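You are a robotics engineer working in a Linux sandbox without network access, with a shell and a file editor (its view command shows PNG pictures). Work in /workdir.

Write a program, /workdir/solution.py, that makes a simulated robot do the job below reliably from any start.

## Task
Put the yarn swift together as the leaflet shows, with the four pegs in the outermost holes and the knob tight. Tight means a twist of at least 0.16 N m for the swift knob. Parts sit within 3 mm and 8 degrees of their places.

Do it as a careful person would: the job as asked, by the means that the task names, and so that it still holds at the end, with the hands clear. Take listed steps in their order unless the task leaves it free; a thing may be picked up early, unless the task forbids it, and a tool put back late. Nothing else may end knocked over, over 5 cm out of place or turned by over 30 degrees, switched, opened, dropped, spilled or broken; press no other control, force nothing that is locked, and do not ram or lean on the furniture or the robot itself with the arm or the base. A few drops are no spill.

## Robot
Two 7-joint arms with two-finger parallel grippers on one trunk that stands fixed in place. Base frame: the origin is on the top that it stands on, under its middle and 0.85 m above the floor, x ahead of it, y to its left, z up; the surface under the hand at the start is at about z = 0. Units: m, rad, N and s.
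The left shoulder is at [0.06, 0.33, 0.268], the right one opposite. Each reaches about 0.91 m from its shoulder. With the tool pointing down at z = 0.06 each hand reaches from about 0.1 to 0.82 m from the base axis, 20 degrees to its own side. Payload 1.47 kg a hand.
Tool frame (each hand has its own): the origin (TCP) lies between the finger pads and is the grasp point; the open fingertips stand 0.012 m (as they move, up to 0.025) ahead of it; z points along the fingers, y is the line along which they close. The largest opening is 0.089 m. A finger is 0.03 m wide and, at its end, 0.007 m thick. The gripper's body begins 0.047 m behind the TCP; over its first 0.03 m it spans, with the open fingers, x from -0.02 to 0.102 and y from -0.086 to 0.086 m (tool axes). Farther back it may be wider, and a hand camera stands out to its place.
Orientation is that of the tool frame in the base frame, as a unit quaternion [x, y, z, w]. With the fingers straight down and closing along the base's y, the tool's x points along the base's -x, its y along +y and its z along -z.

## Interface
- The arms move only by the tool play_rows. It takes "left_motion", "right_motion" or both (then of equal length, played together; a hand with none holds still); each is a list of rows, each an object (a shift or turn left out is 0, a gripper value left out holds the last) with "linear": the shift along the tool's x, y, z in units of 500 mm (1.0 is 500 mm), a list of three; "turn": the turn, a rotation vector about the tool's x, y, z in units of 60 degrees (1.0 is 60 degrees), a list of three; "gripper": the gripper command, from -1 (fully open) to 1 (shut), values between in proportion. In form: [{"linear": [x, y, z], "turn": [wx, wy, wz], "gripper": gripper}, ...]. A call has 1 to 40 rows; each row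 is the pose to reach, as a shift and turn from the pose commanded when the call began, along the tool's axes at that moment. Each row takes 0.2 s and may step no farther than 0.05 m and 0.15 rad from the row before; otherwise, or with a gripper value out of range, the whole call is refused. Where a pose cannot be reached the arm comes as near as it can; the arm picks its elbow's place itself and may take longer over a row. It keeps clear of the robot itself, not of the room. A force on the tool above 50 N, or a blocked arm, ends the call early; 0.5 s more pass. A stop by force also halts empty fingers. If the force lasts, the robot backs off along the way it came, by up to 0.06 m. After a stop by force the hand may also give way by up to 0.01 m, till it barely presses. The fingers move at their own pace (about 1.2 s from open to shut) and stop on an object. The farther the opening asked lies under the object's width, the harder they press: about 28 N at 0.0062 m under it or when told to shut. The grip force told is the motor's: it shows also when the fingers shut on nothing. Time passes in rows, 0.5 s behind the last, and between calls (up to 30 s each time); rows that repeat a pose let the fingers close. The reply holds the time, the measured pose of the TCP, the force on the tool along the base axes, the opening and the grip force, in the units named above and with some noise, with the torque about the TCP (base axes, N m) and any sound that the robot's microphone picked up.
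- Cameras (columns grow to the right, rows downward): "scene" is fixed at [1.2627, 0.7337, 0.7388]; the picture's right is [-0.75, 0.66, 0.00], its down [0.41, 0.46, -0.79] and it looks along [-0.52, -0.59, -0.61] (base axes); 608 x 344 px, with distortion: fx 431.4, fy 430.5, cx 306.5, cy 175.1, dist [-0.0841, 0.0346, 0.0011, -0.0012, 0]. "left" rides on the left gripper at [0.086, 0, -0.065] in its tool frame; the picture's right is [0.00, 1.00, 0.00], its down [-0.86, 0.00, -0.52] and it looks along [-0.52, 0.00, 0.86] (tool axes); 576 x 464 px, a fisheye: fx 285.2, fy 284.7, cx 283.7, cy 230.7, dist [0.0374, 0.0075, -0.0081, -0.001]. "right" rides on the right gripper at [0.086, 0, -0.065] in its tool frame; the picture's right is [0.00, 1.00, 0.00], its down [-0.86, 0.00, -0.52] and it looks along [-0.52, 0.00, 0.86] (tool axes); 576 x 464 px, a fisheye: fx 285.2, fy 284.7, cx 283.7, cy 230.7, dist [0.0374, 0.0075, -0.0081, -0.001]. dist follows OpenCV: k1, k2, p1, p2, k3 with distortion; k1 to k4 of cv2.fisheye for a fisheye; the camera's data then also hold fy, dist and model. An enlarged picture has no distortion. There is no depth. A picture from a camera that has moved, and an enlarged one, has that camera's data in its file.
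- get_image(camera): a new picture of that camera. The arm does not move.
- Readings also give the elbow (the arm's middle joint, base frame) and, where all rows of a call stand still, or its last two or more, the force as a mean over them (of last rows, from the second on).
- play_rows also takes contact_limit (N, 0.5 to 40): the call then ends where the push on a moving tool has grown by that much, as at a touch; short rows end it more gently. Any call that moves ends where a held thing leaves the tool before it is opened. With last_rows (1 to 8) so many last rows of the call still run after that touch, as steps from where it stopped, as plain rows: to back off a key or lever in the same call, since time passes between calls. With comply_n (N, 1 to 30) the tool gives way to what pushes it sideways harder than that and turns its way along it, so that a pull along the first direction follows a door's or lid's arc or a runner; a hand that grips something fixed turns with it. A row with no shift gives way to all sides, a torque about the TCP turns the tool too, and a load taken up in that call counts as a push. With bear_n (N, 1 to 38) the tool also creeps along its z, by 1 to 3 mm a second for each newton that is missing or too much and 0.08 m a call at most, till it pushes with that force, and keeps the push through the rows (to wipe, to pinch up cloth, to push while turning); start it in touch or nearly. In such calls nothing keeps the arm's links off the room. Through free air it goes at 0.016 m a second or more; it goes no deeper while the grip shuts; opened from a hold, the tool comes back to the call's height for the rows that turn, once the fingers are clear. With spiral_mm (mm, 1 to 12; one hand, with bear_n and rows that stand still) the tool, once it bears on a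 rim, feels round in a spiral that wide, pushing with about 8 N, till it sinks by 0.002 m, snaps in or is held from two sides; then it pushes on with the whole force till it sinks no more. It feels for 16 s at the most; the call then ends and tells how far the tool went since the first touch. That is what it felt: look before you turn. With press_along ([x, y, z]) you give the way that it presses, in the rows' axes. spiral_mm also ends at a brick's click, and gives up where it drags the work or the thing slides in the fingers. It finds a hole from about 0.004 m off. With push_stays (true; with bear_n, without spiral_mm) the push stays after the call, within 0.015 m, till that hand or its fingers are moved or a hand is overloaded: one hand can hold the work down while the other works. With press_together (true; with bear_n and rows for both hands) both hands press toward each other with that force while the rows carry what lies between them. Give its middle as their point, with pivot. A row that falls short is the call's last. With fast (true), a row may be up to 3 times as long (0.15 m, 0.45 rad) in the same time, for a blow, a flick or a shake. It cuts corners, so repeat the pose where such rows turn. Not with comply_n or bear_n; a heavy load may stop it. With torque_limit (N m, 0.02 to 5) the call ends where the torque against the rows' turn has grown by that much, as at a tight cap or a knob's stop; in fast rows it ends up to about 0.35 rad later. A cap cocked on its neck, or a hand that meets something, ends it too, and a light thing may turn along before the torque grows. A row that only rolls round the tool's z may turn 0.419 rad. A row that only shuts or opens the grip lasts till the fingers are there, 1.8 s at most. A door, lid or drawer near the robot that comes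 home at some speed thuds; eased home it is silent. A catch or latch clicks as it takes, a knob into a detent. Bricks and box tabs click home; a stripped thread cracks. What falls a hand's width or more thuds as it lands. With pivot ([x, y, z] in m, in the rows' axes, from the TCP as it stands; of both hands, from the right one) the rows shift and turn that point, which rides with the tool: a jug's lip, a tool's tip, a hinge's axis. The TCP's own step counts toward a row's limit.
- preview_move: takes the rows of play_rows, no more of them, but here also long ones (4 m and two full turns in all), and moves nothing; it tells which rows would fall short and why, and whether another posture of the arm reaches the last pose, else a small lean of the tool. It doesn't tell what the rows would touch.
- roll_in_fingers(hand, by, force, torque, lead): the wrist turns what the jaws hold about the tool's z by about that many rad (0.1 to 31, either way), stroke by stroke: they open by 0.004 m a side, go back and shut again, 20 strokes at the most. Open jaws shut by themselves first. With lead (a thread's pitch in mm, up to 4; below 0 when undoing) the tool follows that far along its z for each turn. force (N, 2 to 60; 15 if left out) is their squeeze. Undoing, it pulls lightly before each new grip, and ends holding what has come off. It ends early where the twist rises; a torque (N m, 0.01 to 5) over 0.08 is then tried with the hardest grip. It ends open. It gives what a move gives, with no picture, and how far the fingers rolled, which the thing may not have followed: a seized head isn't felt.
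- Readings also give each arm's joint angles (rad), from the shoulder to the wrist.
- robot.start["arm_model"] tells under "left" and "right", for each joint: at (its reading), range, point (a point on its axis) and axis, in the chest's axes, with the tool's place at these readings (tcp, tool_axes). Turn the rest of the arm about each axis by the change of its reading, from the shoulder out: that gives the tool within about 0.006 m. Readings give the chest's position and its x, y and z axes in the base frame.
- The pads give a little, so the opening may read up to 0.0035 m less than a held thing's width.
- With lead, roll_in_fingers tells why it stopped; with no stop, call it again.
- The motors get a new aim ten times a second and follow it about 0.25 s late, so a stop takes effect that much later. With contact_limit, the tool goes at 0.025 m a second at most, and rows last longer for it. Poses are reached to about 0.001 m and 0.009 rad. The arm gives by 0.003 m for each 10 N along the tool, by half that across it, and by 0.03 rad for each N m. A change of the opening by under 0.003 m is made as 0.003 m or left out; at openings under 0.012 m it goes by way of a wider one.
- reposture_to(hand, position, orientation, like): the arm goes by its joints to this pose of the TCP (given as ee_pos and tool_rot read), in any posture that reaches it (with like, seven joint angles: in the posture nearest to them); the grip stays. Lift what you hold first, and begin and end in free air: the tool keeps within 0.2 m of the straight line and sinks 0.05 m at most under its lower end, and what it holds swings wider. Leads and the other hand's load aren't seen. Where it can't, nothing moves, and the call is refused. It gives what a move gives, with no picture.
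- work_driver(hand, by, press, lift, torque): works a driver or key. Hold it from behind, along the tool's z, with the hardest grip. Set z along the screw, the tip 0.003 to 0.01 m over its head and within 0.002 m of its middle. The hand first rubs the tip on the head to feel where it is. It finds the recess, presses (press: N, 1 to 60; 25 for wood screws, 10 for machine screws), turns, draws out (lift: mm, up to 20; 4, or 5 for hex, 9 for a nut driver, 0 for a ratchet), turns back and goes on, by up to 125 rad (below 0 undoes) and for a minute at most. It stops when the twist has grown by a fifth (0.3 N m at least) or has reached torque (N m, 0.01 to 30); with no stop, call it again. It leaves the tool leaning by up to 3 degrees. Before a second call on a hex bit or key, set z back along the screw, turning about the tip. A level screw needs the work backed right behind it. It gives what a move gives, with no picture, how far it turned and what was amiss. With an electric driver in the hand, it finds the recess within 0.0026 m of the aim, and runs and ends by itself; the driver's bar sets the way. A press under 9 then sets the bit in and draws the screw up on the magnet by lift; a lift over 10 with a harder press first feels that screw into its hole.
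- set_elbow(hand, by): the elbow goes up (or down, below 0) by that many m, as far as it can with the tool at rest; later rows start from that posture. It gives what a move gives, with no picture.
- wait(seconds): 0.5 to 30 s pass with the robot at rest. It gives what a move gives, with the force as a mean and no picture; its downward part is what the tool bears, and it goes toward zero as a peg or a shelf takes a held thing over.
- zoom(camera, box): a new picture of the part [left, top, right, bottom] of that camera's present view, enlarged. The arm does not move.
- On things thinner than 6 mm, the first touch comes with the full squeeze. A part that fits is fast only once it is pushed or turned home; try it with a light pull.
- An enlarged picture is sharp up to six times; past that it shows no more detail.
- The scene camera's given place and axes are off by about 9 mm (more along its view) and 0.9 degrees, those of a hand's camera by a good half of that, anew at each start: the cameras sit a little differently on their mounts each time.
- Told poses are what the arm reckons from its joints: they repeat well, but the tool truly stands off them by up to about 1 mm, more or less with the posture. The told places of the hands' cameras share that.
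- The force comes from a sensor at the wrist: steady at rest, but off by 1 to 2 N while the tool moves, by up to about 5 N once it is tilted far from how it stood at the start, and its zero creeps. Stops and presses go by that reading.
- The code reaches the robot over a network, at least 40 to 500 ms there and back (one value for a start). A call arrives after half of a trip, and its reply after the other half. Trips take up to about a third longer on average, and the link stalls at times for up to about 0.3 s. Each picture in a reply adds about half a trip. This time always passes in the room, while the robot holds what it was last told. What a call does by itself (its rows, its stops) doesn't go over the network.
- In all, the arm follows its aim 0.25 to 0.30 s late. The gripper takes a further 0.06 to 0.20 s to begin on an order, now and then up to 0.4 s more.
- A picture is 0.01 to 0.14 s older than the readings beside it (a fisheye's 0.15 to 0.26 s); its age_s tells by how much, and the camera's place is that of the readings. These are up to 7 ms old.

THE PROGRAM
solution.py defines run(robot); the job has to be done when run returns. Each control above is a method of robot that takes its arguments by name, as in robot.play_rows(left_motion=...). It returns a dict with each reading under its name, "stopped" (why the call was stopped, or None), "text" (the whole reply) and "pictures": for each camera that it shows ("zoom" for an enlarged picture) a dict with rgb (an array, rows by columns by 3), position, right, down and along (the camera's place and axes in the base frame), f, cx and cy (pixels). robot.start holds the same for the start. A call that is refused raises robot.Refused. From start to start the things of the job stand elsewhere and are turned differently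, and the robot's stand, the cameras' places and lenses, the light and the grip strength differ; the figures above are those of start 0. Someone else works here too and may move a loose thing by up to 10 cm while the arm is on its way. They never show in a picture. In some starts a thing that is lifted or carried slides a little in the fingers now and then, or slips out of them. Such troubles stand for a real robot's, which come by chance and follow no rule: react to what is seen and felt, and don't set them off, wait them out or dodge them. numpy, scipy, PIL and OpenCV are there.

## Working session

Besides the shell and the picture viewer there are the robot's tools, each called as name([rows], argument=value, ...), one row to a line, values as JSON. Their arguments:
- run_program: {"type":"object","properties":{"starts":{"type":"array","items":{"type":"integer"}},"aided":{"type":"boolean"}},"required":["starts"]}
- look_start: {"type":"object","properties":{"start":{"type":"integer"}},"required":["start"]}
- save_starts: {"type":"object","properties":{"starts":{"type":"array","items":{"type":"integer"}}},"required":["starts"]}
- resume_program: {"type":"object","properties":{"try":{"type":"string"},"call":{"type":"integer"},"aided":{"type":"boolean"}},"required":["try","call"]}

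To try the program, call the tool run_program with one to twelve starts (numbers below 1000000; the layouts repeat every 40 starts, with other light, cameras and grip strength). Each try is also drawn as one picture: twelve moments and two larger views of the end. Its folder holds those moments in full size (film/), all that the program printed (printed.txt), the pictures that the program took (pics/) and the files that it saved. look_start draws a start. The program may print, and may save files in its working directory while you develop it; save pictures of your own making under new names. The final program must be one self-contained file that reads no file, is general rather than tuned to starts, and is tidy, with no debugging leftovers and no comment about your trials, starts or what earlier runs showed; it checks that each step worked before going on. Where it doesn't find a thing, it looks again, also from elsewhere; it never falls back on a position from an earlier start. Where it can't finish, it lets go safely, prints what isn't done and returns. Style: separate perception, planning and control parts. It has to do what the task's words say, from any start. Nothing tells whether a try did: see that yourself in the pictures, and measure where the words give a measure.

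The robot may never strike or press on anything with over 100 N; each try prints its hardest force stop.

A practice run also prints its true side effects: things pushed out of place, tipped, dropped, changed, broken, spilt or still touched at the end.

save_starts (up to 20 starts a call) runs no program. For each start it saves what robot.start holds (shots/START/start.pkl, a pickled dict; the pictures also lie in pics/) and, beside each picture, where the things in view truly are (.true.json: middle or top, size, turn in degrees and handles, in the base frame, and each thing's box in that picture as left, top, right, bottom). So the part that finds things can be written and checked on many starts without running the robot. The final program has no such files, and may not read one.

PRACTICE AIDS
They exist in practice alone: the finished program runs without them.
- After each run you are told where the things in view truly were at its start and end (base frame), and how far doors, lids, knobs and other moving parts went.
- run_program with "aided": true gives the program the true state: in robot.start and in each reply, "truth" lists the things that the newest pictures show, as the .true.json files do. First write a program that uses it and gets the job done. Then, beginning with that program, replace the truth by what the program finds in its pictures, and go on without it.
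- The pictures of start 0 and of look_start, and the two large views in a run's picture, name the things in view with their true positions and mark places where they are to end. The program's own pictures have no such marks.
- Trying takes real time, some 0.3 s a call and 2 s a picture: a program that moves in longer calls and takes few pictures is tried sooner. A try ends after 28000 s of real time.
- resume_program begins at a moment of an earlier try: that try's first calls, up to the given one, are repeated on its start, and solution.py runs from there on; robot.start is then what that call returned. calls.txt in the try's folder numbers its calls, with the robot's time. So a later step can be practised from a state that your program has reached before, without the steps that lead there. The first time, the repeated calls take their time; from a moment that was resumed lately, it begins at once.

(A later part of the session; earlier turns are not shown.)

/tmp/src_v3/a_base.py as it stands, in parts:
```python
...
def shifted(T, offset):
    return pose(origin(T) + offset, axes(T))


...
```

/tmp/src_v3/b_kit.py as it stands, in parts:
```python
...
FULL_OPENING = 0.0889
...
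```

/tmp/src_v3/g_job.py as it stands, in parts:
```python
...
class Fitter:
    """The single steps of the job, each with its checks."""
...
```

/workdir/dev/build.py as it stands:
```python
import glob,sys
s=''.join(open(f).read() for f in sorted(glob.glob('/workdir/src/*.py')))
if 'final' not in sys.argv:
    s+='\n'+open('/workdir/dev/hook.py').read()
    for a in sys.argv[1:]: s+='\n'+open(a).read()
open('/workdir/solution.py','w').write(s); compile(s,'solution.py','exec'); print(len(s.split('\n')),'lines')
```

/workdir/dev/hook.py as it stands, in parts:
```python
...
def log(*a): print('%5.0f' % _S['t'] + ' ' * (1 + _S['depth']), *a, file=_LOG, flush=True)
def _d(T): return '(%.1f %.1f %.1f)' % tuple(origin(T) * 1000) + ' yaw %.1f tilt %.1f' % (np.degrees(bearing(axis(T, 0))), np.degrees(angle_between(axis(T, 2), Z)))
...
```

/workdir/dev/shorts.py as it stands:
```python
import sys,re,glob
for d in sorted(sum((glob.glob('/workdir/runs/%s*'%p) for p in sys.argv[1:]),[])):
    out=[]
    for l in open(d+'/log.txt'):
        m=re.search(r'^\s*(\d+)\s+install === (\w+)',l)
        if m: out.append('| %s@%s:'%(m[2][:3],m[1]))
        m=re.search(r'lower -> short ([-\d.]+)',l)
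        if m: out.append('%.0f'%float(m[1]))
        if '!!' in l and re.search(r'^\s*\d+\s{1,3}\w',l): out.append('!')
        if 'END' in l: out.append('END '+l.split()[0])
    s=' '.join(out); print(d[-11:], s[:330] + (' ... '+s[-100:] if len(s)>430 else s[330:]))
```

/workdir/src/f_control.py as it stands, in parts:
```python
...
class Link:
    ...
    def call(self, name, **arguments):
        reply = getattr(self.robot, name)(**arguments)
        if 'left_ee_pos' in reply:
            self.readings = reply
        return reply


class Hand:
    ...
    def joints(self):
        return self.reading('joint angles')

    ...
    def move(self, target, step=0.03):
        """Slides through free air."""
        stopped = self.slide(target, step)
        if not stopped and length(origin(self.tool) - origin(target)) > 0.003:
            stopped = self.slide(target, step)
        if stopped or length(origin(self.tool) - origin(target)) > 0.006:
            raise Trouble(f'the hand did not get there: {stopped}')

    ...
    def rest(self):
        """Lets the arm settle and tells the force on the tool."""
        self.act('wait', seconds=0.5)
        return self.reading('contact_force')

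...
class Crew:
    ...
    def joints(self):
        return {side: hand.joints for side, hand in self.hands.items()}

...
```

run_program(starts=[45,46,43,52,53,64], aided=true)

```text
start 45: the program ran to its end; ended at 707 s after 327 calls; force stops 0; side effects: none; picture: runs/027_start45/film.png
truly, at the start (base frame, m): swift arm middle [0.75, 0.282, 0.019], turned -180.0 degrees; swift arm middle [0.55, 0.34, 0.019], turned -180.0 degrees; nylon washer middle [0.745, 0.157, 0.014], turned 180.0 degrees; nylon washer middle [0.604, 0.427, 0.005], turned -72.0 degrees; swift peg middle [0.875, 0.187, 0.071], turned 180.0 degrees; swift peg middle [0.805, 0.187, 0.071], turned 180.0 degrees; swift peg middle [0.495, 0.187, 0.071], turned 180.0 degrees; swift peg middle [0.425, 0.187, 0.071], turned 180.0 degrees; swift knob middle [0.43, 0.145, 0.021], turned 174.0 degrees; eyelet press lever middle [0.17, 0.055, 0.299], turned to -0.0 degrees (shut 0.0, open 50.0); label printer power switch middle [0.44, -0.19, 0.073], turned to -7.0 degrees (shut -7.0, open 7.0); label printer print button middle [0.345, -0.19, 0.07], slid to -0.0 (shut 0.0, open 0.002); label printer lid middle [0.39, -0.266, 0.095], turned to -0.0 degrees (shut 0.0, open 100.0); eyelet press ram middle [0.17, 0.03, 0.109], slid to -0.0 (shut 0.0, open 0.022); label printer middle [0.39, -0.205, 0.034], turned -180.0 degrees; parcel scale tare button middle [0.555, -0.164, 0.019], slid to -0.0 (shut 0.0, open 0.002)
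truly, at the end (base frame, m): swift arm middle [0.65, 0.187, 0.074], turned -143.0 degrees; swift arm middle [0.65, 0.187, 0.074], turned 127.0 degrees; nylon washer middle [0.649, 0.187, 0.059], turned 156.0 degrees; nylon washer middle [0.65, 0.187, 0.089], turned -81.0 degrees; swift peg middle [0.759, 0.044, 0.123], turned 131.0 degrees; swift peg middle [0.793, 0.297, 0.123], turned -165.0 degrees; swift peg middle [0.507, 0.078, 0.124], turned 164.0 degrees; swift peg middle [0.541, 0.33, 0.123], turned -139.0 degrees; swift knob middle [0.65, 0.187, 0.106], turned 168.0 degrees; label printer lid middle [0.39, -0.266, 0.095], turned to -0.0 degrees (shut 0.0, open 100.0); swift kit board middle [0.65, 0.242, 0.016], turned 180.0 degrees; swift foot middle [0.65, 0.187, 0.058], turned 180.0 degrees; label printer plug middle [0.23, -0.399, 0.12], turned -180.0 degrees; label printer power switch middle [0.44, -0.19, 0.073], turned to -7.0 degrees (shut -7.0, open 7.0); label printer print button middle [0.345, -0.19, 0.07], slid to -0.0 (shut 0.0, open 0.002); label printer middle [0.39, -0.205, 0.034], turned -180.0 degrees
truly, parts that move: eyelet press lever turns from 0 (shut) to 50 (open) degrees: -0 at the start, -0 to -0 on the way, -0 at the end; label printer power switch turns from -7 (shut) to 7 (open) degrees: -7 at the start, -7 to -7 on the way, -7 at the end; label printer print button slides from 0 (shut) to 2 (open) mm: -0 at the start, -0 to -0 on the way, -0 at the end; label printer lid turns from 0 (shut) to 100 (open) degrees: -0 at the start, -0 to -0 on the way, -0 at the end; eyelet press ram slides from 0 (shut) to 22 (open) mm: -0 at the start, -0 to -0 on the way, -0 at the end; parcel scale tare button slides from 0 (shut) to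 2 (open) mm: -0 at the start, -0 to -0 on the way, -0 at the end

start 46: the program ran to its end; ended at 789 s after 365 calls; force stops 0; side effects: none; picture: runs/027_start46/film.png
truly, at the start (base frame, m): swift arm middle [0.19, -0.235, 0.019], turned -45.0 degrees; swift arm middle [0.29, -0.417, 0.019], turned -45.0 degrees; nylon washer middle [0.281, -0.15, 0.014], turned -45.0 degrees; nylon washer middle [0.461, -0.286, 0.014], turned 121.0 degrees; swift peg middle [0.168, -0.079, 0.071], turned -45.0 degrees; swift peg middle [0.218, -0.129, 0.071], turned -45.0 degrees; swift peg middle [0.437, -0.348, 0.071], turned -45.0 degrees; swift peg middle [0.486, -0.397, 0.071], turned -45.0 degrees; swift knob middle [0.419, -0.462, 0.021], turned 102.0 degrees; swift foot middle [0.327, -0.238, 0.058], turned -45.0 degrees; swift kit board middle [0.288, -0.277, 0.016], turned -45.0 degrees; yarn swift leaflet middle [0.442, 0.256, 0.133], turned -47.0 degrees; eyelet press lever middle [0.76, -0.485, 0.299], turned to -0.0 degrees (shut 0.0, open 50.0); parcel scale tare button middle [0.643, -0.057, 0.019], slid to -0.0 (shut 0.0, open 0.002); parcel scale middle [0.665, 0.042, 0.009], turned -45.0 degrees; label printer power switch middle [0.742, -0.12, 0.073], turned to -7.0 degrees (shut -7.0, open 7.0)
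truly, at the end (base frame, m): swift arm middle [0.328, -0.238, 0.074], turned -68.0 degrees; swift arm middle [0.328, -0.238, 0.074], turned 22.0 degrees; nylon washer middle [0.328, -0.238, 0.059], turned -9.0 degrees; nylon washer middle [0.328, -0.238, 0.089], turned 136.0 degrees; swift peg middle [0.26, -0.072, 0.124], turned -60.0 degrees; swift peg middle [0.162, -0.307, 0.123], turned -176.0 degrees; swift peg middle [0.397, -0.405, 0.123], turned -44.0 degrees; swift peg middle [0.494, -0.17, 0.123], turned -59.0 degrees; swift knob middle [0.328, -0.238, 0.106], turned 173.0 degrees; swift kit board middle [0.289, -0.277, 0.016], turned -45.0 degrees; swift foot middle [0.328, -0.238, 0.058], turned -45.0 degrees; yarn swift leaflet middle [0.442, 0.256, 0.133], turned -47.0 degrees; knitting machine needle ring middle [0.117, 0.567, 0.181], turned to -0.0 degrees (shut 0.0, open 360.0); work table second drawer middle [0.127, -0.233, -0.146], slid to 0.0 (shut 0.0, open 0.296); knitting machine middle [0.143, 0.53, 0.128], turned -47.0 degrees
truly, parts that move: eyelet press lever turns from 0 (shut) to 50 (open) degrees: -0 at the start, -0 to -0 on the way, -0 at the end; parcel scale tare button slides from 0 (shut) to 2 (open) mm: -0 at the start, -0 to -0 on the way, -0 at the end; label printer power switch turns from -7 (shut) to 7 (open) degrees: -7 at the start, -7 to -7 on the way, -7 at the end; work table second drawer slides from 0 (shut) to 296 (open) mm: 0 at the start, 0 to 0 on the way, 0 at the end; eyelet press ram slides from 0 (shut) to 22 (open) mm: -0 at the start, -0 to -0 on the way, -0 at the end; label printer print button slides from 0 (shut) to 2 (open) mm: -0 at the start, -0 to -0 on the way, -0 at the end; work table third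 drawer slides from 0 (shut) to 296 (open) mm: 0 at the start, 0 to 0 on the way, 0 at the end; knitting machine needle ring turns from 0 (shut) to 360 (open) degrees: -0 at the start, -0 to -0 on the way, -0 at the end

start 43: the program ran to its end; ended at 663 s after 333 calls; force stops 0; side effects: none; picture: runs/027_start43/film.png
truly, at the start (base frame, m): swift arm middle [0.19, -0.235, 0.019], turned -45.0 degrees; swift arm middle [0.29, -0.417, 0.019], turned -45.0 degrees; nylon washer middle [0.267, -0.147, 0.014], turned -28.0 degrees; nylon washer middle [0.581, -0.388, 0.013], turned 35.0 degrees; swift peg middle [0.168, -0.079, 0.071], turned -45.0 degrees; swift peg middle [0.218, -0.129, 0.071], turned -45.0 degrees; swift peg middle [0.437, -0.348, 0.071], turned -45.0 degrees; swift peg middle [0.486, -0.397, 0.071], turned -45.0 degrees; swift knob middle [0.47, -0.286, 0.021], turned -83.0 degrees; parcel scale tare button middle [0.643, -0.057, 0.019], slid to -0.0 (shut 0.0, open 0.002); swift foot middle [0.327, -0.238, 0.058], turned -45.0 degrees; parcel scale middle [0.665, 0.042, 0.009], turned -45.0 degrees; label printer power switch middle [0.742, -0.12, 0.073], turned to -7.0 degrees (shut -7.0, open 7.0); swift kit board middle [0.288, -0.277, 0.016], turned -45.0 degrees; eyelet press lever middle [0.76, -0.485, 0.299], turned to -0.0 degrees (shut 0.0, open 50.0); yarn swift leaflet middle [0.453, 0.269, 0.133], turned -46.0 degrees
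truly, at the end (base frame, m): swift arm middle [0.327, -0.238, 0.074], turned -68.0 degrees; swift arm middle [0.327, -0.239, 0.074], turned 22.0 degrees; nylon washer middle [0.327, -0.238, 0.059], turned 17.0 degrees; nylon washer middle [0.327, -0.238, 0.089], turned 178.0 degrees; swift peg middle [0.26, -0.072, 0.124], turned -45.0 degrees; swift peg middle [0.16, -0.306, 0.123], turned -179.0 degrees; swift peg middle [0.395, -0.405, 0.123], turned -57.0 degrees; swift peg middle [0.494, -0.171, 0.123], turned -108.0 degrees; swift knob middle [0.327, -0.238, 0.106], turned -61.0 degrees; swift kit board middle [0.289, -0.277, 0.016], turned -45.0 degrees; swift foot middle [0.327, -0.238, 0.058], turned -45.0 degrees; yarn swift leaflet middle [0.453, 0.269, 0.133], turned -46.0 degrees; knitting machine needle ring middle [0.121, 0.574, 0.181], turned to -0.0 degrees (shut 0.0, open 360.0); knitting machine middle [0.148, 0.537, 0.128], turned -46.0 degrees
truly, parts that move: parcel scale tare button slides from 0 (shut) to 2 (open) mm: -0 at the start, -0 to -0 on the way, -0 at the end; label printer power switch turns from -7 (shut) to 7 (open) degrees: -7 at the start, -7 to -7 on the way, -7 at the end; eyelet press lever turns from 0 (shut) to 50 (open) degrees: -0 at the start, -0 to -0 on the way, -0 at the end; label printer lid turns from 0 (shut) to 100 (open) degrees: -0 at the start, -0 to -0 on the way, -0 at the end; knitting machine needle ring turns from 0 (shut) to 360 (open) degrees: -0 at the start, -0 to -0 on the way, -0 at the end; eyelet press ram slides from 0 (shut) to 22 (open) mm: -0 at the start, -0 to -0 on the way, -0 at the end; label printer print button slides from 0 (shut) to 2 (open) mm: -0 at the start, -0 to -0 on the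 way, -0 at the end

start 52: the program ran to its end; ended at 773 s after 373 calls; force stops 0; side effects: none; picture: runs/027_start52/film.png
truly, at the start (base frame, m): swift arm middle [0.19, -0.235, 0.019], turned -45.0 degrees; swift arm middle [0.29, -0.417, 0.019], turned -45.0 degrees; nylon washer middle [0.214, -0.187, 0.014], turned -125.0 degrees; nylon washer middle [0.486, -0.481, 0.014], turned 33.0 degrees; swift peg middle [0.168, -0.079, 0.071], turned -45.0 degrees; swift peg middle [0.218, -0.129, 0.071], turned -45.0 degrees; swift peg middle [0.437, -0.348, 0.071], turned -45.0 degrees; swift peg middle [0.486, -0.397, 0.071], turned -45.0 degrees; swift knob middle [0.29, -0.535, 0.012], turned -151.0 degrees; parcel scale tare button middle [0.643, -0.057, 0.019], slid to -0.0 (shut 0.0, open 0.002); eyelet press lever middle [0.76, -0.485, 0.299], turned to -0.0 degrees (shut 0.0, open 50.0); yarn swift leaflet middle [0.443, 0.27, 0.133], turned -45.0 degrees; parcel scale middle [0.665, 0.042, 0.009], turned -45.0 degrees; label printer power switch middle [0.742, -0.12, 0.073], turned to -7.0 degrees (shut -7.0, open 7.0); swift foot middle [0.327, -0.238, 0.058], turned -45.0 degrees; swift kit board middle [0.288, -0.277, 0.016], turned -45.0 degrees
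truly, at the end (base frame, m): swift arm middle [0.327, -0.239, 0.074], turned -15.0 degrees; swift arm middle [0.327, -0.239, 0.074], turned 75.0 degrees; nylon washer middle [0.327, -0.239, 0.059], turned -140.0 degrees; nylon washer middle [0.328, -0.238, 0.089], turned 76.0 degrees; swift peg middle [0.28, -0.413, 0.123], turned -151.0 degrees; swift peg middle [0.154, -0.191, 0.124], turned 18.0 degrees; swift peg middle [0.375, -0.066, 0.123], turned -44.0 degrees; swift peg middle [0.501, -0.287, 0.124], turned -48.0 degrees; swift knob middle [0.327, -0.238, 0.106], turned -133.0 degrees; swift foot middle [0.327, -0.238, 0.058], turned -45.0 degrees; swift kit board middle [0.289, -0.277, 0.016], turned -45.0 degrees; yarn swift leaflet middle [0.443, 0.27, 0.133], turned -45.0 degrees; work table second drawer middle [0.127, -0.233, -0.146], slid to 0.0 (shut 0.0, open 0.296); knitting machine middle [0.136, 0.535, 0.128], turned -45.0 degrees
truly, parts that move: parcel scale tare button slides from 0 (shut) to 2 (open) mm: -0 at the start, -0 to -0 on the way, -0 at the end; eyelet press lever turns from 0 (shut) to 50 (open) degrees: -0 at the start, -0 to -0 on the way, -0 at the end; label printer power switch turns from -7 (shut) to 7 (open) degrees: -7 at the start, -7 to -7 on the way, -7 at the end; label printer lid turns from 0 (shut) to 100 (open) degrees: -0 at the start, -0 to -0 on the way, -0 at the end; work table second drawer slides from 0 (shut) to 296 (open) mm: 0 at the start, 0 to 0 on the way, 0 at the end; eyelet press ram slides from 0 (shut) to 22 (open) mm: -0 at the start, -0 to -0 on the way, -0 at the end; label printer print button slides from 0 (shut) to 2 (open) mm: -0 at the start, -0 to -0 on the way, -0 at the end; work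 table third drawer slides from 0 (shut) to 296 (open) mm: 0 at the start, 0 to 0 on the way, 0 at the end

start 53: the program ran to its end; ended at 705 s after 347 calls; force stops 0; side effects: none; picture: runs/027_start53/film.png
truly, at the start (base frame, m): swift arm middle [0.19, -0.235, 0.019], turned -45.0 degrees; swift arm middle [0.29, -0.417, 0.019], turned -45.0 degrees; nylon washer middle [0.281, -0.15, 0.014], turned -45.0 degrees; nylon washer middle [0.271, -0.512, 0.005], turned -121.0 degrees; swift peg middle [0.168, -0.079, 0.071], turned -45.0 degrees; swift peg middle [0.218, -0.129, 0.071], turned -45.0 degrees; swift peg middle [0.437, -0.348, 0.071], turned -45.0 degrees; swift peg middle [0.486, -0.397, 0.071], turned -45.0 degrees; swift knob middle [0.201, -0.468, 0.012], turned -137.0 degrees; parcel scale tare button middle [0.643, -0.057, 0.019], slid to -0.0 (shut 0.0, open 0.002); swift foot middle [0.327, -0.238, 0.058], turned -45.0 degrees; parcel scale middle [0.665, 0.042, 0.009], turned -45.0 degrees; label printer power switch middle [0.742, -0.12, 0.073], turned to -7.0 degrees (shut -7.0, open 7.0); yarn swift leaflet middle [0.451, 0.262, 0.133], turned -46.0 degrees; swift kit board middle [0.288, -0.277, 0.016], turned -45.0 degrees; label printer lid middle [0.832, -0.101, 0.095], turned to -0.0 degrees (shut 0.0, open 100.0)
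truly, at the end (base frame, m): swift arm middle [0.328, -0.238, 0.074], turned -9.0 degrees; swift arm middle [0.327, -0.239, 0.074], turned 82.0 degrees; nylon washer middle [0.327, -0.239, 0.059], turned -8.0 degrees; nylon washer middle [0.327, -0.238, 0.089], turned -55.0 degrees; swift peg middle [0.3, -0.417, 0.123], turned -149.0 degrees; swift peg middle [0.15, -0.212, 0.123], turned 17.0 degrees; swift peg middle [0.354, -0.061, 0.123], turned -14.0 degrees; swift peg middle [0.506, -0.265, 0.124], turned -77.0 degrees; swift knob middle [0.327, -0.238, 0.106], turned -150.0 degrees; swift foot middle [0.327, -0.238, 0.058], turned -45.0 degrees; swift kit board middle [0.288, -0.277, 0.016], turned -45.0 degrees; yarn swift leaflet middle [0.451, 0.262, 0.133], turned -46.0 degrees; knitting machine needle ring middle [0.12, 0.567, 0.181], turned to -0.0 degrees (shut 0.0, open 360.0); work table second drawer middle [0.127, -0.233, -0.146], slid to 0.0 (shut 0.0, open 0.296); knitting machine middle [0.147, 0.531, 0.128], turned -46.0 degrees
truly, parts that move: parcel scale tare button slides from 0 (shut) to 2 (open) mm: -0 at the start, -0 to -0 on the way, -0 at the end; label printer power switch turns from -7 (shut) to 7 (open) degrees: -7 at the start, -7 to -7 on the way, -7 at the end; label printer lid turns from 0 (shut) to 100 (open) degrees: -0 at the start, -0 to -0 on the way, -0 at the end; work table second drawer slides from 0 (shut) to 296 (open) mm: 0 at the start, 0 to 0 on the way, 0 at the end; eyelet press lever turns from 0 (shut) to 50 (open) degrees: -0 at the start, -0 to -0 on the way, -0 at the end; eyelet press ram slides from 0 (shut) to 22 (open) mm: -0 at the start, -0 to -0 on the way, -0 at the end; label printer print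 button slides from 0 (shut) to 2 (open) mm: -0 at the start, -0 to -0 on the way, -0 at the end; work table third drawer slides from 0 (shut) to 296 (open) mm: 0 at the start, 0 to 0 on the way, 0 at the end

start 64: the program ran to its end; ended at 737 s after 354 calls; force stops 0; side effects: none; picture: runs/027_start64/film.png
truly, at the start (base frame, m): swift arm middle [0.19, -0.235, 0.019], turned -45.0 degrees; swift arm middle [0.29, -0.417, 0.019], turned -45.0 degrees; nylon washer middle [0.255, -0.167, 0.014], turned 22.0 degrees; nylon washer middle [0.482, -0.315, 0.014], turned -29.0 degrees; swift peg middle [0.168, -0.079, 0.071], turned -45.0 degrees; swift peg middle [0.218, -0.129, 0.071], turned -45.0 degrees; swift peg middle [0.437, -0.348, 0.071], turned -45.0 degrees; swift peg middle [0.486, -0.397, 0.071], turned -45.0 degrees; swift knob middle [0.264, -0.515, 0.012], turned 158.0 degrees; parcel scale tare button middle [0.643, -0.057, 0.019], slid to -0.0 (shut 0.0, open 0.002); eyelet press lever middle [0.76, -0.485, 0.299], turned to -0.0 degrees (shut 0.0, open 50.0); swift foot middle [0.327, -0.238, 0.058], turned -45.0 degrees; yarn swift leaflet middle [0.451, 0.26, 0.133], turned -45.0 degrees; swift kit board middle [0.288, -0.277, 0.016], turned -45.0 degrees; parcel scale middle [0.665, 0.042, 0.009], turned -45.0 degrees; label printer power switch middle [0.742, -0.12, 0.073], turned to -7.0 degrees (shut -7.0, open 7.0)
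truly, at the end (base frame, m): swift arm middle [0.328, -0.238, 0.074], turned -8.0 degrees; swift arm middle [0.327, -0.239, 0.074], turned 82.0 degrees; nylon washer middle [0.327, -0.238, 0.059], turned 36.0 degrees; nylon washer middle [0.328, -0.238, 0.089], turned 75.0 degrees; swift peg middle [0.301, -0.418, 0.122], turned -150.0 degrees; swift peg middle [0.15, -0.213, 0.124], turned 16.0 degrees; swift peg middle [0.353, -0.061, 0.124], turned -11.0 degrees; swift peg middle [0.506, -0.264, 0.123], turned -44.0 degrees; swift knob middle [0.327, -0.238, 0.106], turned 165.0 degrees; swift foot middle [0.327, -0.238, 0.058], turned -45.0 degrees; swift kit board middle [0.289, -0.277, 0.016], turned -45.0 degrees; yarn swift leaflet middle [0.451, 0.26, 0.133], turned -45.0 degrees; knitting machine needle ring middle [0.115, 0.56, 0.181], turned to -0.0 degrees (shut 0.0, open 360.0); work table second drawer middle [0.127, -0.233, -0.146], slid to 0.0 (shut 0.0, open 0.296); knitting machine middle [0.143, 0.524, 0.128], turned -45.0 degrees
truly, parts that move: parcel scale tare button slides from 0 (shut) to 2 (open) mm: -0 at the start, -0 to -0 on the way, -0 at the end; eyelet press lever turns from 0 (shut) to 50 (open) degrees: -0 at the start, -0 to -0 on the way, -0 at the end; label printer power switch turns from -7 (shut) to 7 (open) degrees: -7 at the start, -7 to -7 on the way, -7 at the end; label printer lid turns from 0 (shut) to 100 (open) degrees: -0 at the start, -0 to -0 on the way, -0 at the end; work table second drawer slides from 0 (shut) to 296 (open) mm: 0 at the start, 0 to 0 on the way, 0 at the end; eyelet press ram slides from 0 (shut) to 22 (open) mm: -0 at the start, -0 to -0 on the way, -0 at the end; label printer print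 button slides from 0 (shut) to 2 (open) mm: -0 at the start, -0 to -0 on the way, -0 at the end; work table third drawer slides from 0 (shut) to 296 (open) mm: 0 at the start, 0 to 0 on the way, 0 at the end
```

```bash
cd /workdir && cp -r src /tmp/src_v3 && python3 dev/shorts.py 027; for r in runs/027*; do echo $r; grep -h "leant\|blocked\|REFUSED\|!!" $r/log.txt | cut -c1-200; grep "route ->" $r/log.txt | awk '$5>5' | cut -c1-110; grep " roll " $r/log.txt | tail -1 | cut -c1-330; grep END $r/log.txt | cut -c1-200; done
```

```text
027_start43 | was@24: 0 | arm@73: -0 | arm@131: -0 | was@183: -0 | kno@229: 2 | peg@472: 0 | peg@514: 0 | peg@560: 0 | peg@608: 0 END 663
027_start45 | was@25: 1 | arm@83: -0 | arm@148: 1 | was@199: 0 | kno@251: 1 | peg@500: 1 | peg@554: 0 | peg@603: 0 | peg@655: -0 END 707
027_start46 | was@41: 0 | arm@103: -0 | arm@179: 0 | was@245: -0 | kno@318: 2 | peg@571: -0 | peg@625: -0 | peg@680: -0 | peg@728: -0 END 789
027_start52 | was@31: 1 | arm@84: 0 | arm@174: 0 | was@228: -0 | kno@326: 2 | peg@577: 0 | peg@625: -0 | peg@673: -0 | peg@721: 0 END 773
027_start53 | was@31: -0 | arm@87: 0 | arm@160: 0 | was@214: -0 | kno@264: 3 | peg@506: -1 | peg@555: 0 | peg@602: 0 | peg@656: -0 END 705
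027_start64 | was@39: -0 | arm@100: -0 | arm@176: -0 | was@232: 0 | kno@292: 1 | peg@542: 0 | peg@592: 0 | peg@638: 0 | peg@687: -0 END 737
runs/027_start43
  107    route -> cost 9.1 z 0.36/0.36 to (260 -269 171) yaw -67 lean 8
  111    route -> cost 9.8 z 0.36/0.21 to (260 -269 171) yaw -67 lean 8
  608     route -> cost 11.2 z 0.25/0.25 to (178 -106 169) yaw -30 lean -35
  462    . roll r [0.3266, -0.2371, 0.1209] F [-0.4, 0.0, -0.9] w 0.0505  the twist at the wrist rose to the torque asked for fingers rolled: 2.321 | strokes: 4
  663  END real 1375 s, 100 pictures {'zoom': (89, 106), 'get_image': (11, 15), 'reposture_to': (24, 102), 'play_rows': (152, 553), 'wait': (54, 82), 'roll_in_fingers': (3, 414)} cpu 87
runs/027_start45
  490    . roll l [0.6497, 0.1877, 0.1208] F [-0.2, -0.2, -0.1] w 0.0504  the twist at the wrist rose to the torque asked for fingers rolled: 3.176 | strokes: 4
  707  END real 1371 s, 89 pictures {'zoom': (78, 93), 'get_image': (11, 16), 'reposture_to': (22, 80), 'wait': (54, 91), 'play_rows': (159, 603), 'roll_in_fingers': (3, 408)} cpu 67
runs/027_start46
  284    REFUSED reposture_to it found no way there; nothing moved
  284    REFUSED reposture_to it found no way there; nothing moved
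  145    route -> cost 10.0 z 0.36/0.36 to (259 -269 170) yaw -67 lean 8
  152    route -> cost 9.5 z 0.36/0.36 to (259 -269 170) yaw -67 lean 8
  728     route -> cost 11.5 z 0.25/0.25 to (178 -106 169) yaw -30 lean -35
  560    . roll r [0.3275, -0.2387, 0.1206] F [0.3, 0.1, -0.1] w 0.0508  the twist at the wrist rose to the torque asked for fingers rolled: 2.304 | strokes: 3
  789  END real 1586 s, 102 pictures {'zoom': (90, 114), 'get_image': (12, 18), 'reposture_to': (28, 112), 'wait': (55, 96), 'play_rows': (175, 699), 'roll_in_fingers': (3, 400)} cpu 101
runs/027_start52
   84     route -> cost 10.1 z 0.17/0.17/0.17/0.17 to (199 -245 106) yaw -45 lean 8
  140    route -> cost 9.2 z 0.21/0.21 to (373 -173 172) yaw -15 lean 8
  566    . roll r [0.3278, -0.2384, 0.1213] F [0.3, 0.4, 0.1] w 0.0504  the twist at the wrist rose to the torque asked for fingers rolled: 2.304 | strokes: 4
  773  END real 1594 s, 103 pictures {'zoom': (90, 103), 'get_image': (13, 17), 'reposture_to': (30, 118), 'play_rows': (179, 646), 'wait': (58, 90), 'roll_in_fingers': (3, 463)} cpu 113
runs/027_start53
  130    route -> cost 9.6 z 0.21/0.21 to (352 -166 170) yaw -7 lean 8
  496    . roll r [0.3272, -0.2388, 0.1208] F [-0.2, 0.4, -0.2] w 0.0507  the twist at the wrist rose to the torque asked for fingers rolled: 2.321 | strokes: 3
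  705  END real 1531 s, 97 pictures {'zoom': (85, 87), 'get_image': (12, 14), 'reposture_to': (25, 95), 'play_rows': (167, 631), 'wait': (55, 85), 'roll_in_fingers': (3, 469)} cpu 103
runs/027_start64
  263    REFUSED reposture_to it found no way there; nothing moved
  263    REFUSED reposture_to it found no way there; nothing moved
  100     route -> cost 6.3 z 0.13/0.11 to (198 -245 106) yaw -45 lean 8
  139    route -> cost 11.5 z 0.36/0.36 to (322 -288 148) yaw -7 lean 8
  150    route -> cost 11.1 z 0.36/0.36 to (322 -288 148) yaw -7 lean 8
  531    . roll r [0.3275, -0.2382, 0.1208] F [0.3, 0.4, -0.1] w 0.0504  the twist at the wrist rose to the torque asked for fingers rolled: 2.304 | strokes: 3
  737  END real 1559 s, 102 pictures {'zoom': (90, 119), 'get_image': (12, 18), 'reposture_to': (29, 148), 'play_rows': (163, 604), 'wait': (55, 88), 'roll_in_fingers': (3, 440)} cpu 93
```

```bash
cd /workdir && for f in runs/01[2-9]*/log.txt runs/02*/log.txt; do awk -v f=$f '/install ===/{part=$4" "$5" "$6" "$7" "$8} /Slipped/ && !seen[$1]++ {print f, $1, $2, substr(part,1,24)} /search ->/ {print f, $1, "search", substr(part,1,24), $4,$5,$6,$7,$8,$9,$10}' $f; done | cut -c6-150; echo; grep -h "measure_hold ->" runs/02[47]*/log.txt | awk '{$1="";print}' | sed 's/measure_hold -> hold//' | awk '{p=$NF; if (p>1.5||p<-1.5) print}' | head -40 | tr '\n' ';'
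```

```text
016_start0/log.txt 41 search washer (758.1 182.9 13.2 (729.1 226.4 13.5) yaw 0.0 tilt 0.0
016_start0/log.txt 127 search arm with the notch up (749.1 282.4 18.9) yaw -0.1 tilt 0.0
018_start25/log.txt 88 search knob (559.1 216.5 23.2)  (557.5 216.7 21.6) yaw 2.8 tilt 3.3
018_start25/log.txt 104 search knob (559.1 216.5 23.2)  (359.0 108.8 16.8) yaw -1.6 tilt 38.1
018_start25/log.txt 277 search washer (557.0 216.7 13.5 (555.9 217.3 13.6) yaw 0.0 tilt 0.0
018_start25/log.txt 281 search washer (557.0 216.7 13.5 (556.1 217.4 13.6) yaw 0.0 tilt 0.0
018_start25/log.txt 286 search washer (557.0 216.7 13.5 (556.2 217.4 13.6) yaw 0.0 tilt 0.0
018_start25/log.txt 289 search washer (557.0 216.7 13.5 (556.3 217.6 13.7) yaw 0.0 tilt 0.0
018_start25/log.txt 294 search washer (557.0 216.7 13.5 (556.0 217.4 13.6) yaw 0.0 tilt 0.0
018_start25/log.txt 298 search washer (557.0 216.7 13.5 (556.1 217.4 13.6) yaw 0.0 tilt 0.0
018_start25/log.txt 302 search washer (557.0 216.7 13.5 (556.0 217.4 13.6) yaw 0.0 tilt 0.0
018_start4/log.txt 302 put arm with the notch up
018_start4/log.txt 308 search arm with the notch up (191.7 -236.3 19.3) yaw -45.0 tilt 0.0
018_start4/log.txt 333 take arm with the notch up
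018_start4/log.txt 341 search arm with the notch up (191.3 -234.3 19.5) yaw -45.3 tilt 0.0
018_start4/log.txt 649 search knob (381.7 -329.1 20.2) (377.0 -345.5 20.4) yaw -6.8 tilt 0.0
019_start41/log.txt 4704 search knob (360.7 135.0 20.2)  (351.5 184.7 20.0) yaw -3.8 tilt 0.0
019_start42/log.txt 898 take arm with the notch down
019_start42/log.txt 904 search arm with the notch down (549.8 340.4 19.3) yaw -180.0 tilt 0.0
019_start44/log.txt 476 search washer (176.9 -423.2 3.9 (199.8 -492.6 4.1) yaw 0.0 tilt 0.0
019_start45/log.txt 128 put arm with the notch up
019_start45/log.txt 134 search arm with the notch up (751.2 283.3 18.9) yaw -0.1 tilt 0.0
019_start46/log.txt 120 take arm with the notch up
019_start46/log.txt 126 search arm with the notch up (164.1 -209.5 19.2) yaw 134.9 tilt 0.0
019_start46/log.txt 140 search arm with the notch up (189.9 -235.1 19.5) yaw 134.8 tilt 0.0
019_start46/log.txt 152 search arm with the notch up (190.5 -235.1 19.4) yaw -45.1 tilt 0.0
019_start48/log.txt 646 search peg (803.6 186.7 70.5) y (805.3 186.6 57.2) yaw -0.0 tilt 0.6
019_start56/log.txt 253 search washer (404.9 111.7 10.8 (408.3 31.3 4.4) yaw 0.0 tilt 0.0
024_start45/log.txt 44 put washer (744.9 157.7 13.4
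027_start52/log.txt 277 search washer (486.9 -481.8 13. (390.4 -458.1 14.0) yaw 0.0 tilt 0.0

  [-0.7 0.01 21.81] pitch 8.0;  [-0.73 -0.01 21.85] pitch 7.9;  [-17.78 0.03 36.64] pitch 34.4;  [-17.47 0.03 36.16] pitch 34.7;  [-12.81 -0.15 38.67] pitch 24.0;  [-13.01 -0.12 38.71] pitch 24.1;  [-0.71 0.04 22.16] pitch 7.8;  [-0.66 0.04 22.13] pitch 7.8;  [-8.82 0.04 22.52] pitch 22.3;  [-8.82 0.07 22.48] pitch 22.2;  [-18.97 0.25 37.54] pitch 34.7;  [-18.85 0.26 37.26] pitch 34.9;  [-13.3 0.05 39.01] pitch 24.0;  [-13.2 0.07 38.87] pitch 24.1;  [ 0.43 0.03 22.37] pitch -8.0;  [ 0.55 0.04 22.26] pitch -8.1;  [ 1.68 -0.1 28.91] pitch -14.8;  [ 2.93 -0.03 32.79] pitch -15.0;  [11.06 0.03 21.87] pitch -32.2;  [11.14 0.03 21.78] pitch -32.2;  [ 6.18 0.22 40.88] pitch -11.7;  [ 6.23 0.18 40.94] pitch -11.6;  [-6.17 0.02 41.27] pitch 12.0;  [-5.94 0.01 40.57] pitch 12.1;  [13.43 -0.09 42.44] pitch -22.7;  [13.33 -0.06 41.54] pitch -23.2;  [ 0.92 0.05 22.1 ] pitch -8.2;  [26.67 0.02 15.59] pitch -5.8;  [ 2.62 -0.01 28.01] pitch -15.4;  [ 2.62 -0.04 27.98] pitch -15.4;  [ 4.82 -0.02 20.21] pitch -25.1;  [ 4.81 -0.01 20.17] pitch -25.1;  [-18.39 0.16 38.39] pitch 35.1;  [-18.37 0.13 38.34] pitch 35.2;  [-14.6 -0.1 39.1] pitch 24.5;  [-14.85 -0.06 39.36] pitch 24.4;  [-0.35 -0.13 17.89] pitch 8.1;  [-0.32 -0.12 17.25] pitch 8.5;  [ 1.85 -0.08 29.24] pitch -15.0;  [ 1.86 -0.16 29.22] pitch -15.0;
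```

```bash
cd /workdir && cat src/d_find.py
```

```text
# ======================================================================================
# Perception: finding the kit
# ======================================================================================

SEARCH_MARGIN = 0.14        # how far round the board loose parts are looked for


@dataclass(eq=False)
class Scene:
    """What is known of the table: the board (its pose is that of its top), the racks and the things."""
    board: np.ndarray
    racks: list = field(default_factory=list)
    things: list = field(default_factory=list)
    fitted: list = field(default_factory=list)      # those of the things that sit on the swift

    def ground(self):
        table = Solid(shifted(self.board, -(BOARD_SIZE[2] + 0.05) * Z), np.array([2.0, 2.0, 0.05]))
        return [table, Solid(shifted(self.board, -BOARD_SIZE[2] / 2 * Z), BOARD_SIZE / 2)]

    def solids(self, without=()):
        """Everything that stands above the ground."""
        return self.racks + [s for thing in self.things if thing not in without for s in thing.solids()]

    def of(self, *kinds):
        return [thing for thing in self.things if thing.kind in kinds]

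    def cross(self):
        """The fitted things that turn together on the spindle."""
        return [thing for thing in self.fitted if thing.kind in (*ARMS, PEG)]

    def threaded(self, thing):
        """How far the thing's middle lies under the spindle's tip, if it is on the spindle."""
        offset = origin(self.of(FOOT)[0].pose) + SPINDLE_TOP * Z - origin(thing.pose)
        return max(offset[2], 0) * (length(level(offset)) < 0.01)

    def is_taken(self, thing):
        """Whether the thing would stand in another one."""
        room = max(thing.kind.solids[0].half.min() - 0.005, 0.002)
        return any(solid.distance(origin(thing.pose)) < room for solid in self.solids() if solid.half[0] > 0.005)

    def mask(self, view, thing, without=()):
        """The view with all masked that may stand between the camera and the thing."""
        floor = thing.pose[2, 3] + 0.01 * (thing.kind is FOOT)
        hulls = [solid.hull() for solid in self.solids([thing, *without])]
        return view.hide([np.maximum(hull, [-9, -9, floor]) for hull in hulls if hull[:, 2].max() > floor + 0.001])

    def off_board(self, points):
        """How far the points lie outside the board's edge; below zero over it."""
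        return Solid(self.board, np.array([*BOARD_SIZE[:2] / 2, 9.0])).distance(points)

    def ground_height(self, points):
        return self.board[2, 3] - BOARD_SIZE[2] * (self.off_board(points) > 0)

    def top_height(self, points):
        """The height at which something let down at these points would come to rest."""
        height = self.ground_height(points)
        for solid in self.solids():
            if solid.half[0] > 0.012:
                over = solid.distance(level(points) + solid.pose[2, 3] * Z) < 0
                height = np.maximum(height, over * (solid.pose[2, 3] + solid.half[2]))
        return height

    def spots(self, step, margin):
        """A grid of points over the board and round it."""
        reach = BOARD_SIZE[:2] / 2 + margin
        return place(self.board, lattice(np.arange(-reach[0], reach[0], step), np.arange(-reach[1], reach[1], step), [0.0]))


def find_mount(views, tool):
    """The camera's pose in the tool frame, from its pictures of the open fingers; None if they are unclear."""
    found = fit(views, OPEN_FINGERS, tool, [0.006] * 3 + [0.012] * 3)
    return inverse(found.pose) @ views[0].pose if found.support > SURE_SUPPORT else None


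def felt_evidence(views, points):
    """From 0 to 1 for each point: whether the views show felt there, which is much less red than the table."""
    votes, seen = np.zeros(len(points)), np.full(len(points), 0.3)
    for view in views:
        red, green, blue = sample(view.log, view.project(points)).T
        tint = green - red - np.percentile((view.log[..., 1] - view.log[..., 0])[view.clear > 0], 40)
        felt = (tint > 0.18) & (tint < 0.55) & (green - blue > -0.08) & (green - blue < 0.25) & (green > 4.0)
        weight = view.sees(points) * (length(points - origin(view.pose)) < 1.8) * (length(points) < 1.15)
        votes, seen = votes + felt * weight, seen + weight
    return np.sqrt(votes / seen)


def find_board(views):
    """The pose of the board, to a few cm, from the patch of felt in any of the pictures; None if there is none."""
    step, size = 0.01, 241
    grid = lattice(*[(np.arange(size) - size // 2) * step] * 2, [BOARD_SIZE[2]])
    evidence = np.float32(felt_evidence(views, grid)).reshape(size, size)
    long, wide = np.rint(BOARD_SIZE[:2] / step).astype(int) | 1
    best, board = 0.15, None
    for angle in np.radians(np.arange(0, 180, 3)):
        turned = sample(evidence, (grid @ spin(Z, angle).T)[:, 1::-1] / step + size // 2).reshape(size, size)
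        inside, around = cv2.blur(turned, (wide, long)), cv2.blur(turned, (wide + 12, long + 12))
        score = (2 * inside - 1.75 * around).ravel()
        if score.max() > best:
            best, board = score.max(), pose(spin(Z, angle) @ grid[score.argmax()], spin(Z, angle))
    return board


def fit_board(view, rough):
    """The board's pose, by the edges of its felt in a near view."""
    starts = [T for T in (find_board([view]), rough) if T is not None]
    return best_fit(fit([view], FELT, T, [0.02, 0.02, 0, 0, 0, 0.04]) for T in starts)


def red_cast(view, board):
    """How much redder than it is the felt looks in this view; 0 if too little of it shows."""
    points = place(board, lattice(np.linspace(-0.3, 0.3, 40), np.linspace(-0.1, 0.1, 14), [0.0]))
    red, green, _ = sample(view.log, view.project(points[view.sees(points)])).T
    return np.percentile(red - green, 18) - FELT_REDNESS if len(red) > 150 else 0.0


def unseen_room(board):
    """The room over the board in which parts may stand that have not been found yet."""
    return Solid(board, np.array([*BOARD_SIZE[:2] / 2, RACK_HEIGHT + PEG_LENGTH]))


def likeness(kind, views, poses, probes=slice(None)):
    """From -1 to 1 for each pose: whether the part's tone is there and not beside it, over the views that show it."""
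    points = place(poses, kind.probes[probes].reshape(-1, 3))
    total, seen = np.zeros(len(poses)), np.full(len(poses), 0.15)
    for view in views:
        pixels = view.project(points)
        tone, clear = sample(view.log @ np.float32(kind.shape.tone), pixels), sample(view.clear, pixels).mean(1)
        weight = (clear > 0.9) * np.minimum(0.45 / length(origin(poses) - origin(view.pose)), 1) ** 3
        total, seen = total + weight * np.tanh((tone[:, ::2] - tone[:, 1::2]) / 0.25).mean(1), seen + weight
    return total / seen


def likely_poses(kind, views, poses, count, apart):
    """The best few of the poses, no two of them nearer than `apart`."""
    if len(poses) > 3000:
        poses = poses[np.argsort(-likeness(kind, views, poses, slice(0, 12, 3)))[:3000]]
    scores, best = likeness(kind, views, poses), []
    while len(best) < count and scores.max(initial=0) > 0.25:
        best.append(poses[scores.argmax()])
        scores[length(level(origin(poses) - origin(best[-1]))) < apart] = 0
    return best


def resting_spots(scene):
    """Points on the ground and on top of things where a loose part could lie."""
    spots = level(scene.spots(0.005, SEARCH_MARGIN))
    ground, top = scene.ground_height(spots), scene.top_height(spots)
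    return np.concatenate([spots + ground[:, None] * Z, (spots + top[:, None] * Z)[top > ground]])


def arm_guesses(views, spots):
    """Arm poses that would put two of its holes on two dark dots."""
    dots = np.array([origin(T) for T in likely_poses(HOLE, views, pose(spots + ARM_HEIGHT * Z), 60, 0.015)])
    guesses = [shifted(pose(a - ARM_HEIGHT / 2 * Z, spin(Z, bearing(b - a))), -inner * unit(b - a))
               for a, b in itertools.permutations(dots, 2) for inner, outer in itertools.combinations([*-HOLES[::-1], *HOLES], 2)
               if abs(length(b - a) - (outer - inner)) < 0.006 and abs(a[2] - b[2]) < 0.002]
    return np.reshape(guesses, (-1, 4, 4))


def guesses(kind, views, scene):
    """Rough poses at which a part of this kind may be, the likeliest first."""
    spots = resting_spots(scene)
    if kind in ARMS:
        return likely_poses(kind, views, arm_guesses(views, spots), 4, 0.02)
    if kind is not PEG:
        return likely_poses(kind, views, pose(spots + kind.height / 2 * Z), 2 if kind is FOOT else 6, 0.025)
    on_ground = spots[(scene.off_board(spots) < 0.06) & (spots[:, 2] < scene.board[2, 3] + 0.001)]
    return likely_poses(kind, views, pose(on_ground + (RACK_HEIGHT + PEG_LENGTH / 2 - TENON) * Z), 8, 0.02)


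def lying_peg_guesses(views, scene):
    spots = resting_spots(scene)[::2] + PEG.width / 2 * Z
    spots = spots[np.argsort(-likeness(PEG, views, pose(spots), slice(0, 4)))[:1200]]
    turns = spin(Z, np.radians(np.arange(0, 180, 6))) @ spin(Y, np.pi / 2)
    return likely_poses(LYING_PEG, views, pose(spots[:, None], turns).reshape(-1, 4, 4), 4, 0.04)


def stray_guesses(kind, view, scene):
    """Rough poses for a part that has got away: on the bare ground first, then also among and on other things."""
    bare = copy.deepcopy(view).hide([solid.hull() for solid in scene.solids()])
    found = guesses(kind, [bare], scene)[:3] + (lying_peg_guesses([bare], scene) if kind is PEG else [])
    more = guesses(kind, [view], scene) + (lying_peg_guesses([view], scene) if kind is PEG else [])
    return found + [T for T in more if all(length(origin(T) - origin(other)) > 0.008 for other in found)]


def shape_at(kind, T):
    return STANDING_PEG if kind is PEG and axis(T, 2)[2] > 0.9 else kind.shape


def brass_mismatch(view, T):
    """The share of a knob at this pose that shows brass where it should not, or none where it should."""
    head, boss = (view.cover([place(T, cloud)]) & (view.clear > 0) for cloud in (KNOB.shape.bodies[0][0], BOSS))
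    if origin(inverse(T) @ view.pose)[2] > 0:
        boss &= ~head
    brass = view.log[..., 1] - view.log[..., 2] > 0.65
    return np.sum((brass ^ boss) & (head | boss)) / (head.sum() + 1)


def other_poses(kind, T):
    """The other ways in which a part may lie that looks much as it would at this pose."""
    if kind in ARMS:
        return [T @ pose(holes * (HOLES[1] - HOLES[0]) * X) for holes in (0, 1, -1, 2, -2)]
    if kind is PEG:
        flat = [T, T @ pose(-0.008 * Z) @ FLIP]
        return flat + [shifted(end @ pose(R=spin(Y, slope)), 0.011 * Z) for end in flat for slope in (0.2, -0.2)]
    leaning = [pose(origin(T), spin(heading(a), 0.55)) for a in np.arange(5) * 0.4 * np.pi]
    on_edge = [pose(origin(T) + (kind.width - kind.height) / 2 * Z, spin(heading(a), np.pi / 2))
               for a in np.arange(8 if kind is KNOB else 4) * np.pi / 4]
    return leaning + on_edge + [T @ FLIP] * (kind is KNOB)


def settle_pose(kind, view, guess, doubt=0.004):
    """The best fit near the guess: upright if that explains the outline, else however the part lies."""
    def refined(start, spread):
        found = fit([view], shape_at(kind, guess), start, [*spread, kind.turn_doubt], axes(start))
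        found.support -= 1.5 * brass_mismatch(view, found.pose) if kind is KNOB else 0
        return found

    tip = 0.04 if kind in ARMS else 0.3
    loose = [doubt, doubt, 0.003, tip, tip]
    if kind is PEG and shape_at(kind, guess) is not STANDING_PEG:
        fits = [refined(T, [0.002, doubt, 0.008, 0.08, 0.05]) for T in other_poses(kind, guess)]
        return best_fit(fits) if best_fit(fits).support > best_fit(fits[:2]).support + 0.05 else best_fit(fits[:2])
    if kind is not PEG and angle_between(axis(guess, 2), Z) > 0.1:
        return refined(guess, loose)
    upright = pose(origin(guess), swing(axis(guess, 2), Z) @ axes(guess))
    found = refined(upright, [doubt, doubt, 0.0007 * (kind is not PEG), 0, 0])
    if kind in (FOOT, PEG) or found.support > 0.85:
        return found
    other = best_fit(refined(T, loose) for T in other_poses(kind, found.pose))
    return other if other.support > found.support + 0.08 else found


def shows(view, thing, cast):
    """Whether most of the thing is in the picture, and in its own colour but for the camera's red cast."""
    points = place(thing.pose, thing.kind.probes[:, 0])
    if view.sees(thing.hull()).mean() < 0.5 or not view.sees(points).any():
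        return False
    red, green, _ = np.median(sample(view.log, view.project(points[view.sees(points)])), axis=0)
    low, high = thing.kind.redness
    return low < red - green - cast < high


def fit_held(kind, view, guess):
    """The pose of a part between the pads, which fix it but for a slide and a turn in their plane."""
    turn = kind.turn_doubt if kind is KNOB else 0.004 * (kind in ARMS)
    found = fit([view], kind.shape, guess, [0.001, 0.0003, 0.001, 0.005, 0.03, turn], axes(guess), search=False)
    for slides, gain in (([0 * X], 0.03), (0.009 * np.array([X, -X, Z, -Z]), 0.15)):
        slid = best_fit(fit([view], kind.shape, guess @ pose(slide), [0.004, 0.0003, 0.004, 0.005, 0.08, turn], axes(guess))
                        for slide in slides)
        found = slid if slid.support > found.support + gain else found
        if found.support > SURE_SUPPORT or found.hidden:
            break
    return found


def fit_turned(view, arm):
    """The pose of an arm that may have turned on the spindle."""
    fits = []
    for angle, doubt in ((0, 0.02), (0, 0.2), (0.35, 0.2), (-0.35, 0.2), (0.7, 0.15), (-0.7, 0.15)):
        guess = arm.pose @ pose(R=spin(Z, angle))
        fits.append(fit([view], arm.kind.shape, guess, [0.0015, 0.0015, 0.001, 0.002, 0.005, doubt], axes(guess)))
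        if fits[-1].support > SURE_SUPPORT:
            break
    return best_fit(fits)


def fit_seated(view, thing, depth):
    """The pose of a part that was let go over its seat, and may have stuck up to that much higher."""
    aside, up, tip = {PEG: (0.001, 0.002, 0.02), KNOB: (0.0007, 0.003, 0.03), WASHER: (0.0007, 0.004, 0.02)}.get(
        thing.kind, (0.001, 0.004, 0.01))
    spread = [aside, aside, up, tip, tip, 2 * thing.kind.turn_doubt]
    fits = [fit([view], shape_at(thing.kind, thing.pose), shifted(thing.pose, height * Z), spread, axes(thing.pose))
            for height in np.arange(0, depth + 0.003, 0.009)]
    return fits[0] if fits[0].support > best_fit(fits).support - 0.05 else best_fit(fits)


def notch_evidence(views, T):
    """How much better the arm's middle hole shows on the floor of a notch than on its top face, from -1 to 1."""
    trust = []
    for depth in (0.0, ARM_HEIGHT / 2):
        hole = Shape(WOOD, edges=hole_edge((ARM_HEIGHT / 2 - depth) * Z, 0.0046, Z))
        trust.append(sum(fit([view], hole, T, [1e-4, 1e-4, 0, 0, 0, 0], search=False).support for view in views))
    return trust[1] - trust[0]


def racks_under(pegs, board):
    """The racks' solids, from the pegs that stand in them."""
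    racks = []
    for a, b in itertools.combinations_with_replacement([origin(peg.pose) for peg in pegs], 2):
        if length(a - b) < 0.1:
            middle = level(a + b) / 2 + (board[2, 3] + RACK_HEIGHT / 2) * Z
            half = np.array([length(a - b) + 2 * RACK_OVERHANG, RACK_WIDTH, RACK_HEIGHT]) / 2
            racks.append((Solid(pose(middle, axes(board)), half), length(a - b)))
    pairs = [rack for rack, span in racks if span > 0]
    return pairs + [rack for rack, span in racks if span == 0 and all(p.distance(origin(rack.pose)) > 0 for p in pairs)]
```

```bash
cd /workdir && cat > dev/drop.py <<'EOF'
import random as _random
_dropped, _plain_take, _rng = [], Fitter.take, _random.Random()
DROPS = {'washer': 2, 'knob': 1, 'peg': 3}
def _take(self, thing, seat):
    hand = _plain_take(self, thing, seat)
    if not _dropped: _rng.seed(str(hand.joints.round(2)))
    if thing not in _dropped and sum(t.kind is thing.kind for t in _dropped) < DROPS.get(thing.kind.name, 0):
        _dropped.append(thing)
        d = np.array([_rng.uniform(-.004, .004), _rng.uniform(-.004, .004), _rng.uniform(0.0, 0.05)])
        hand.move(shifted(hand.tool, d)); log('DROP', thing.kind.name, _d(thing.pose))
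        for g in (1 - 2 * (thing.kind.width + 0.012) / FULL_OPENING, 1): hand.link.call('play_rows', **{hand.side + '_motion': [{'gripper': g}]})
        hand.rest()
    return hand
Fitter.take = _take
EOF
python3 dev/build.py dev/drop.py
```

```text
2355 lines
```

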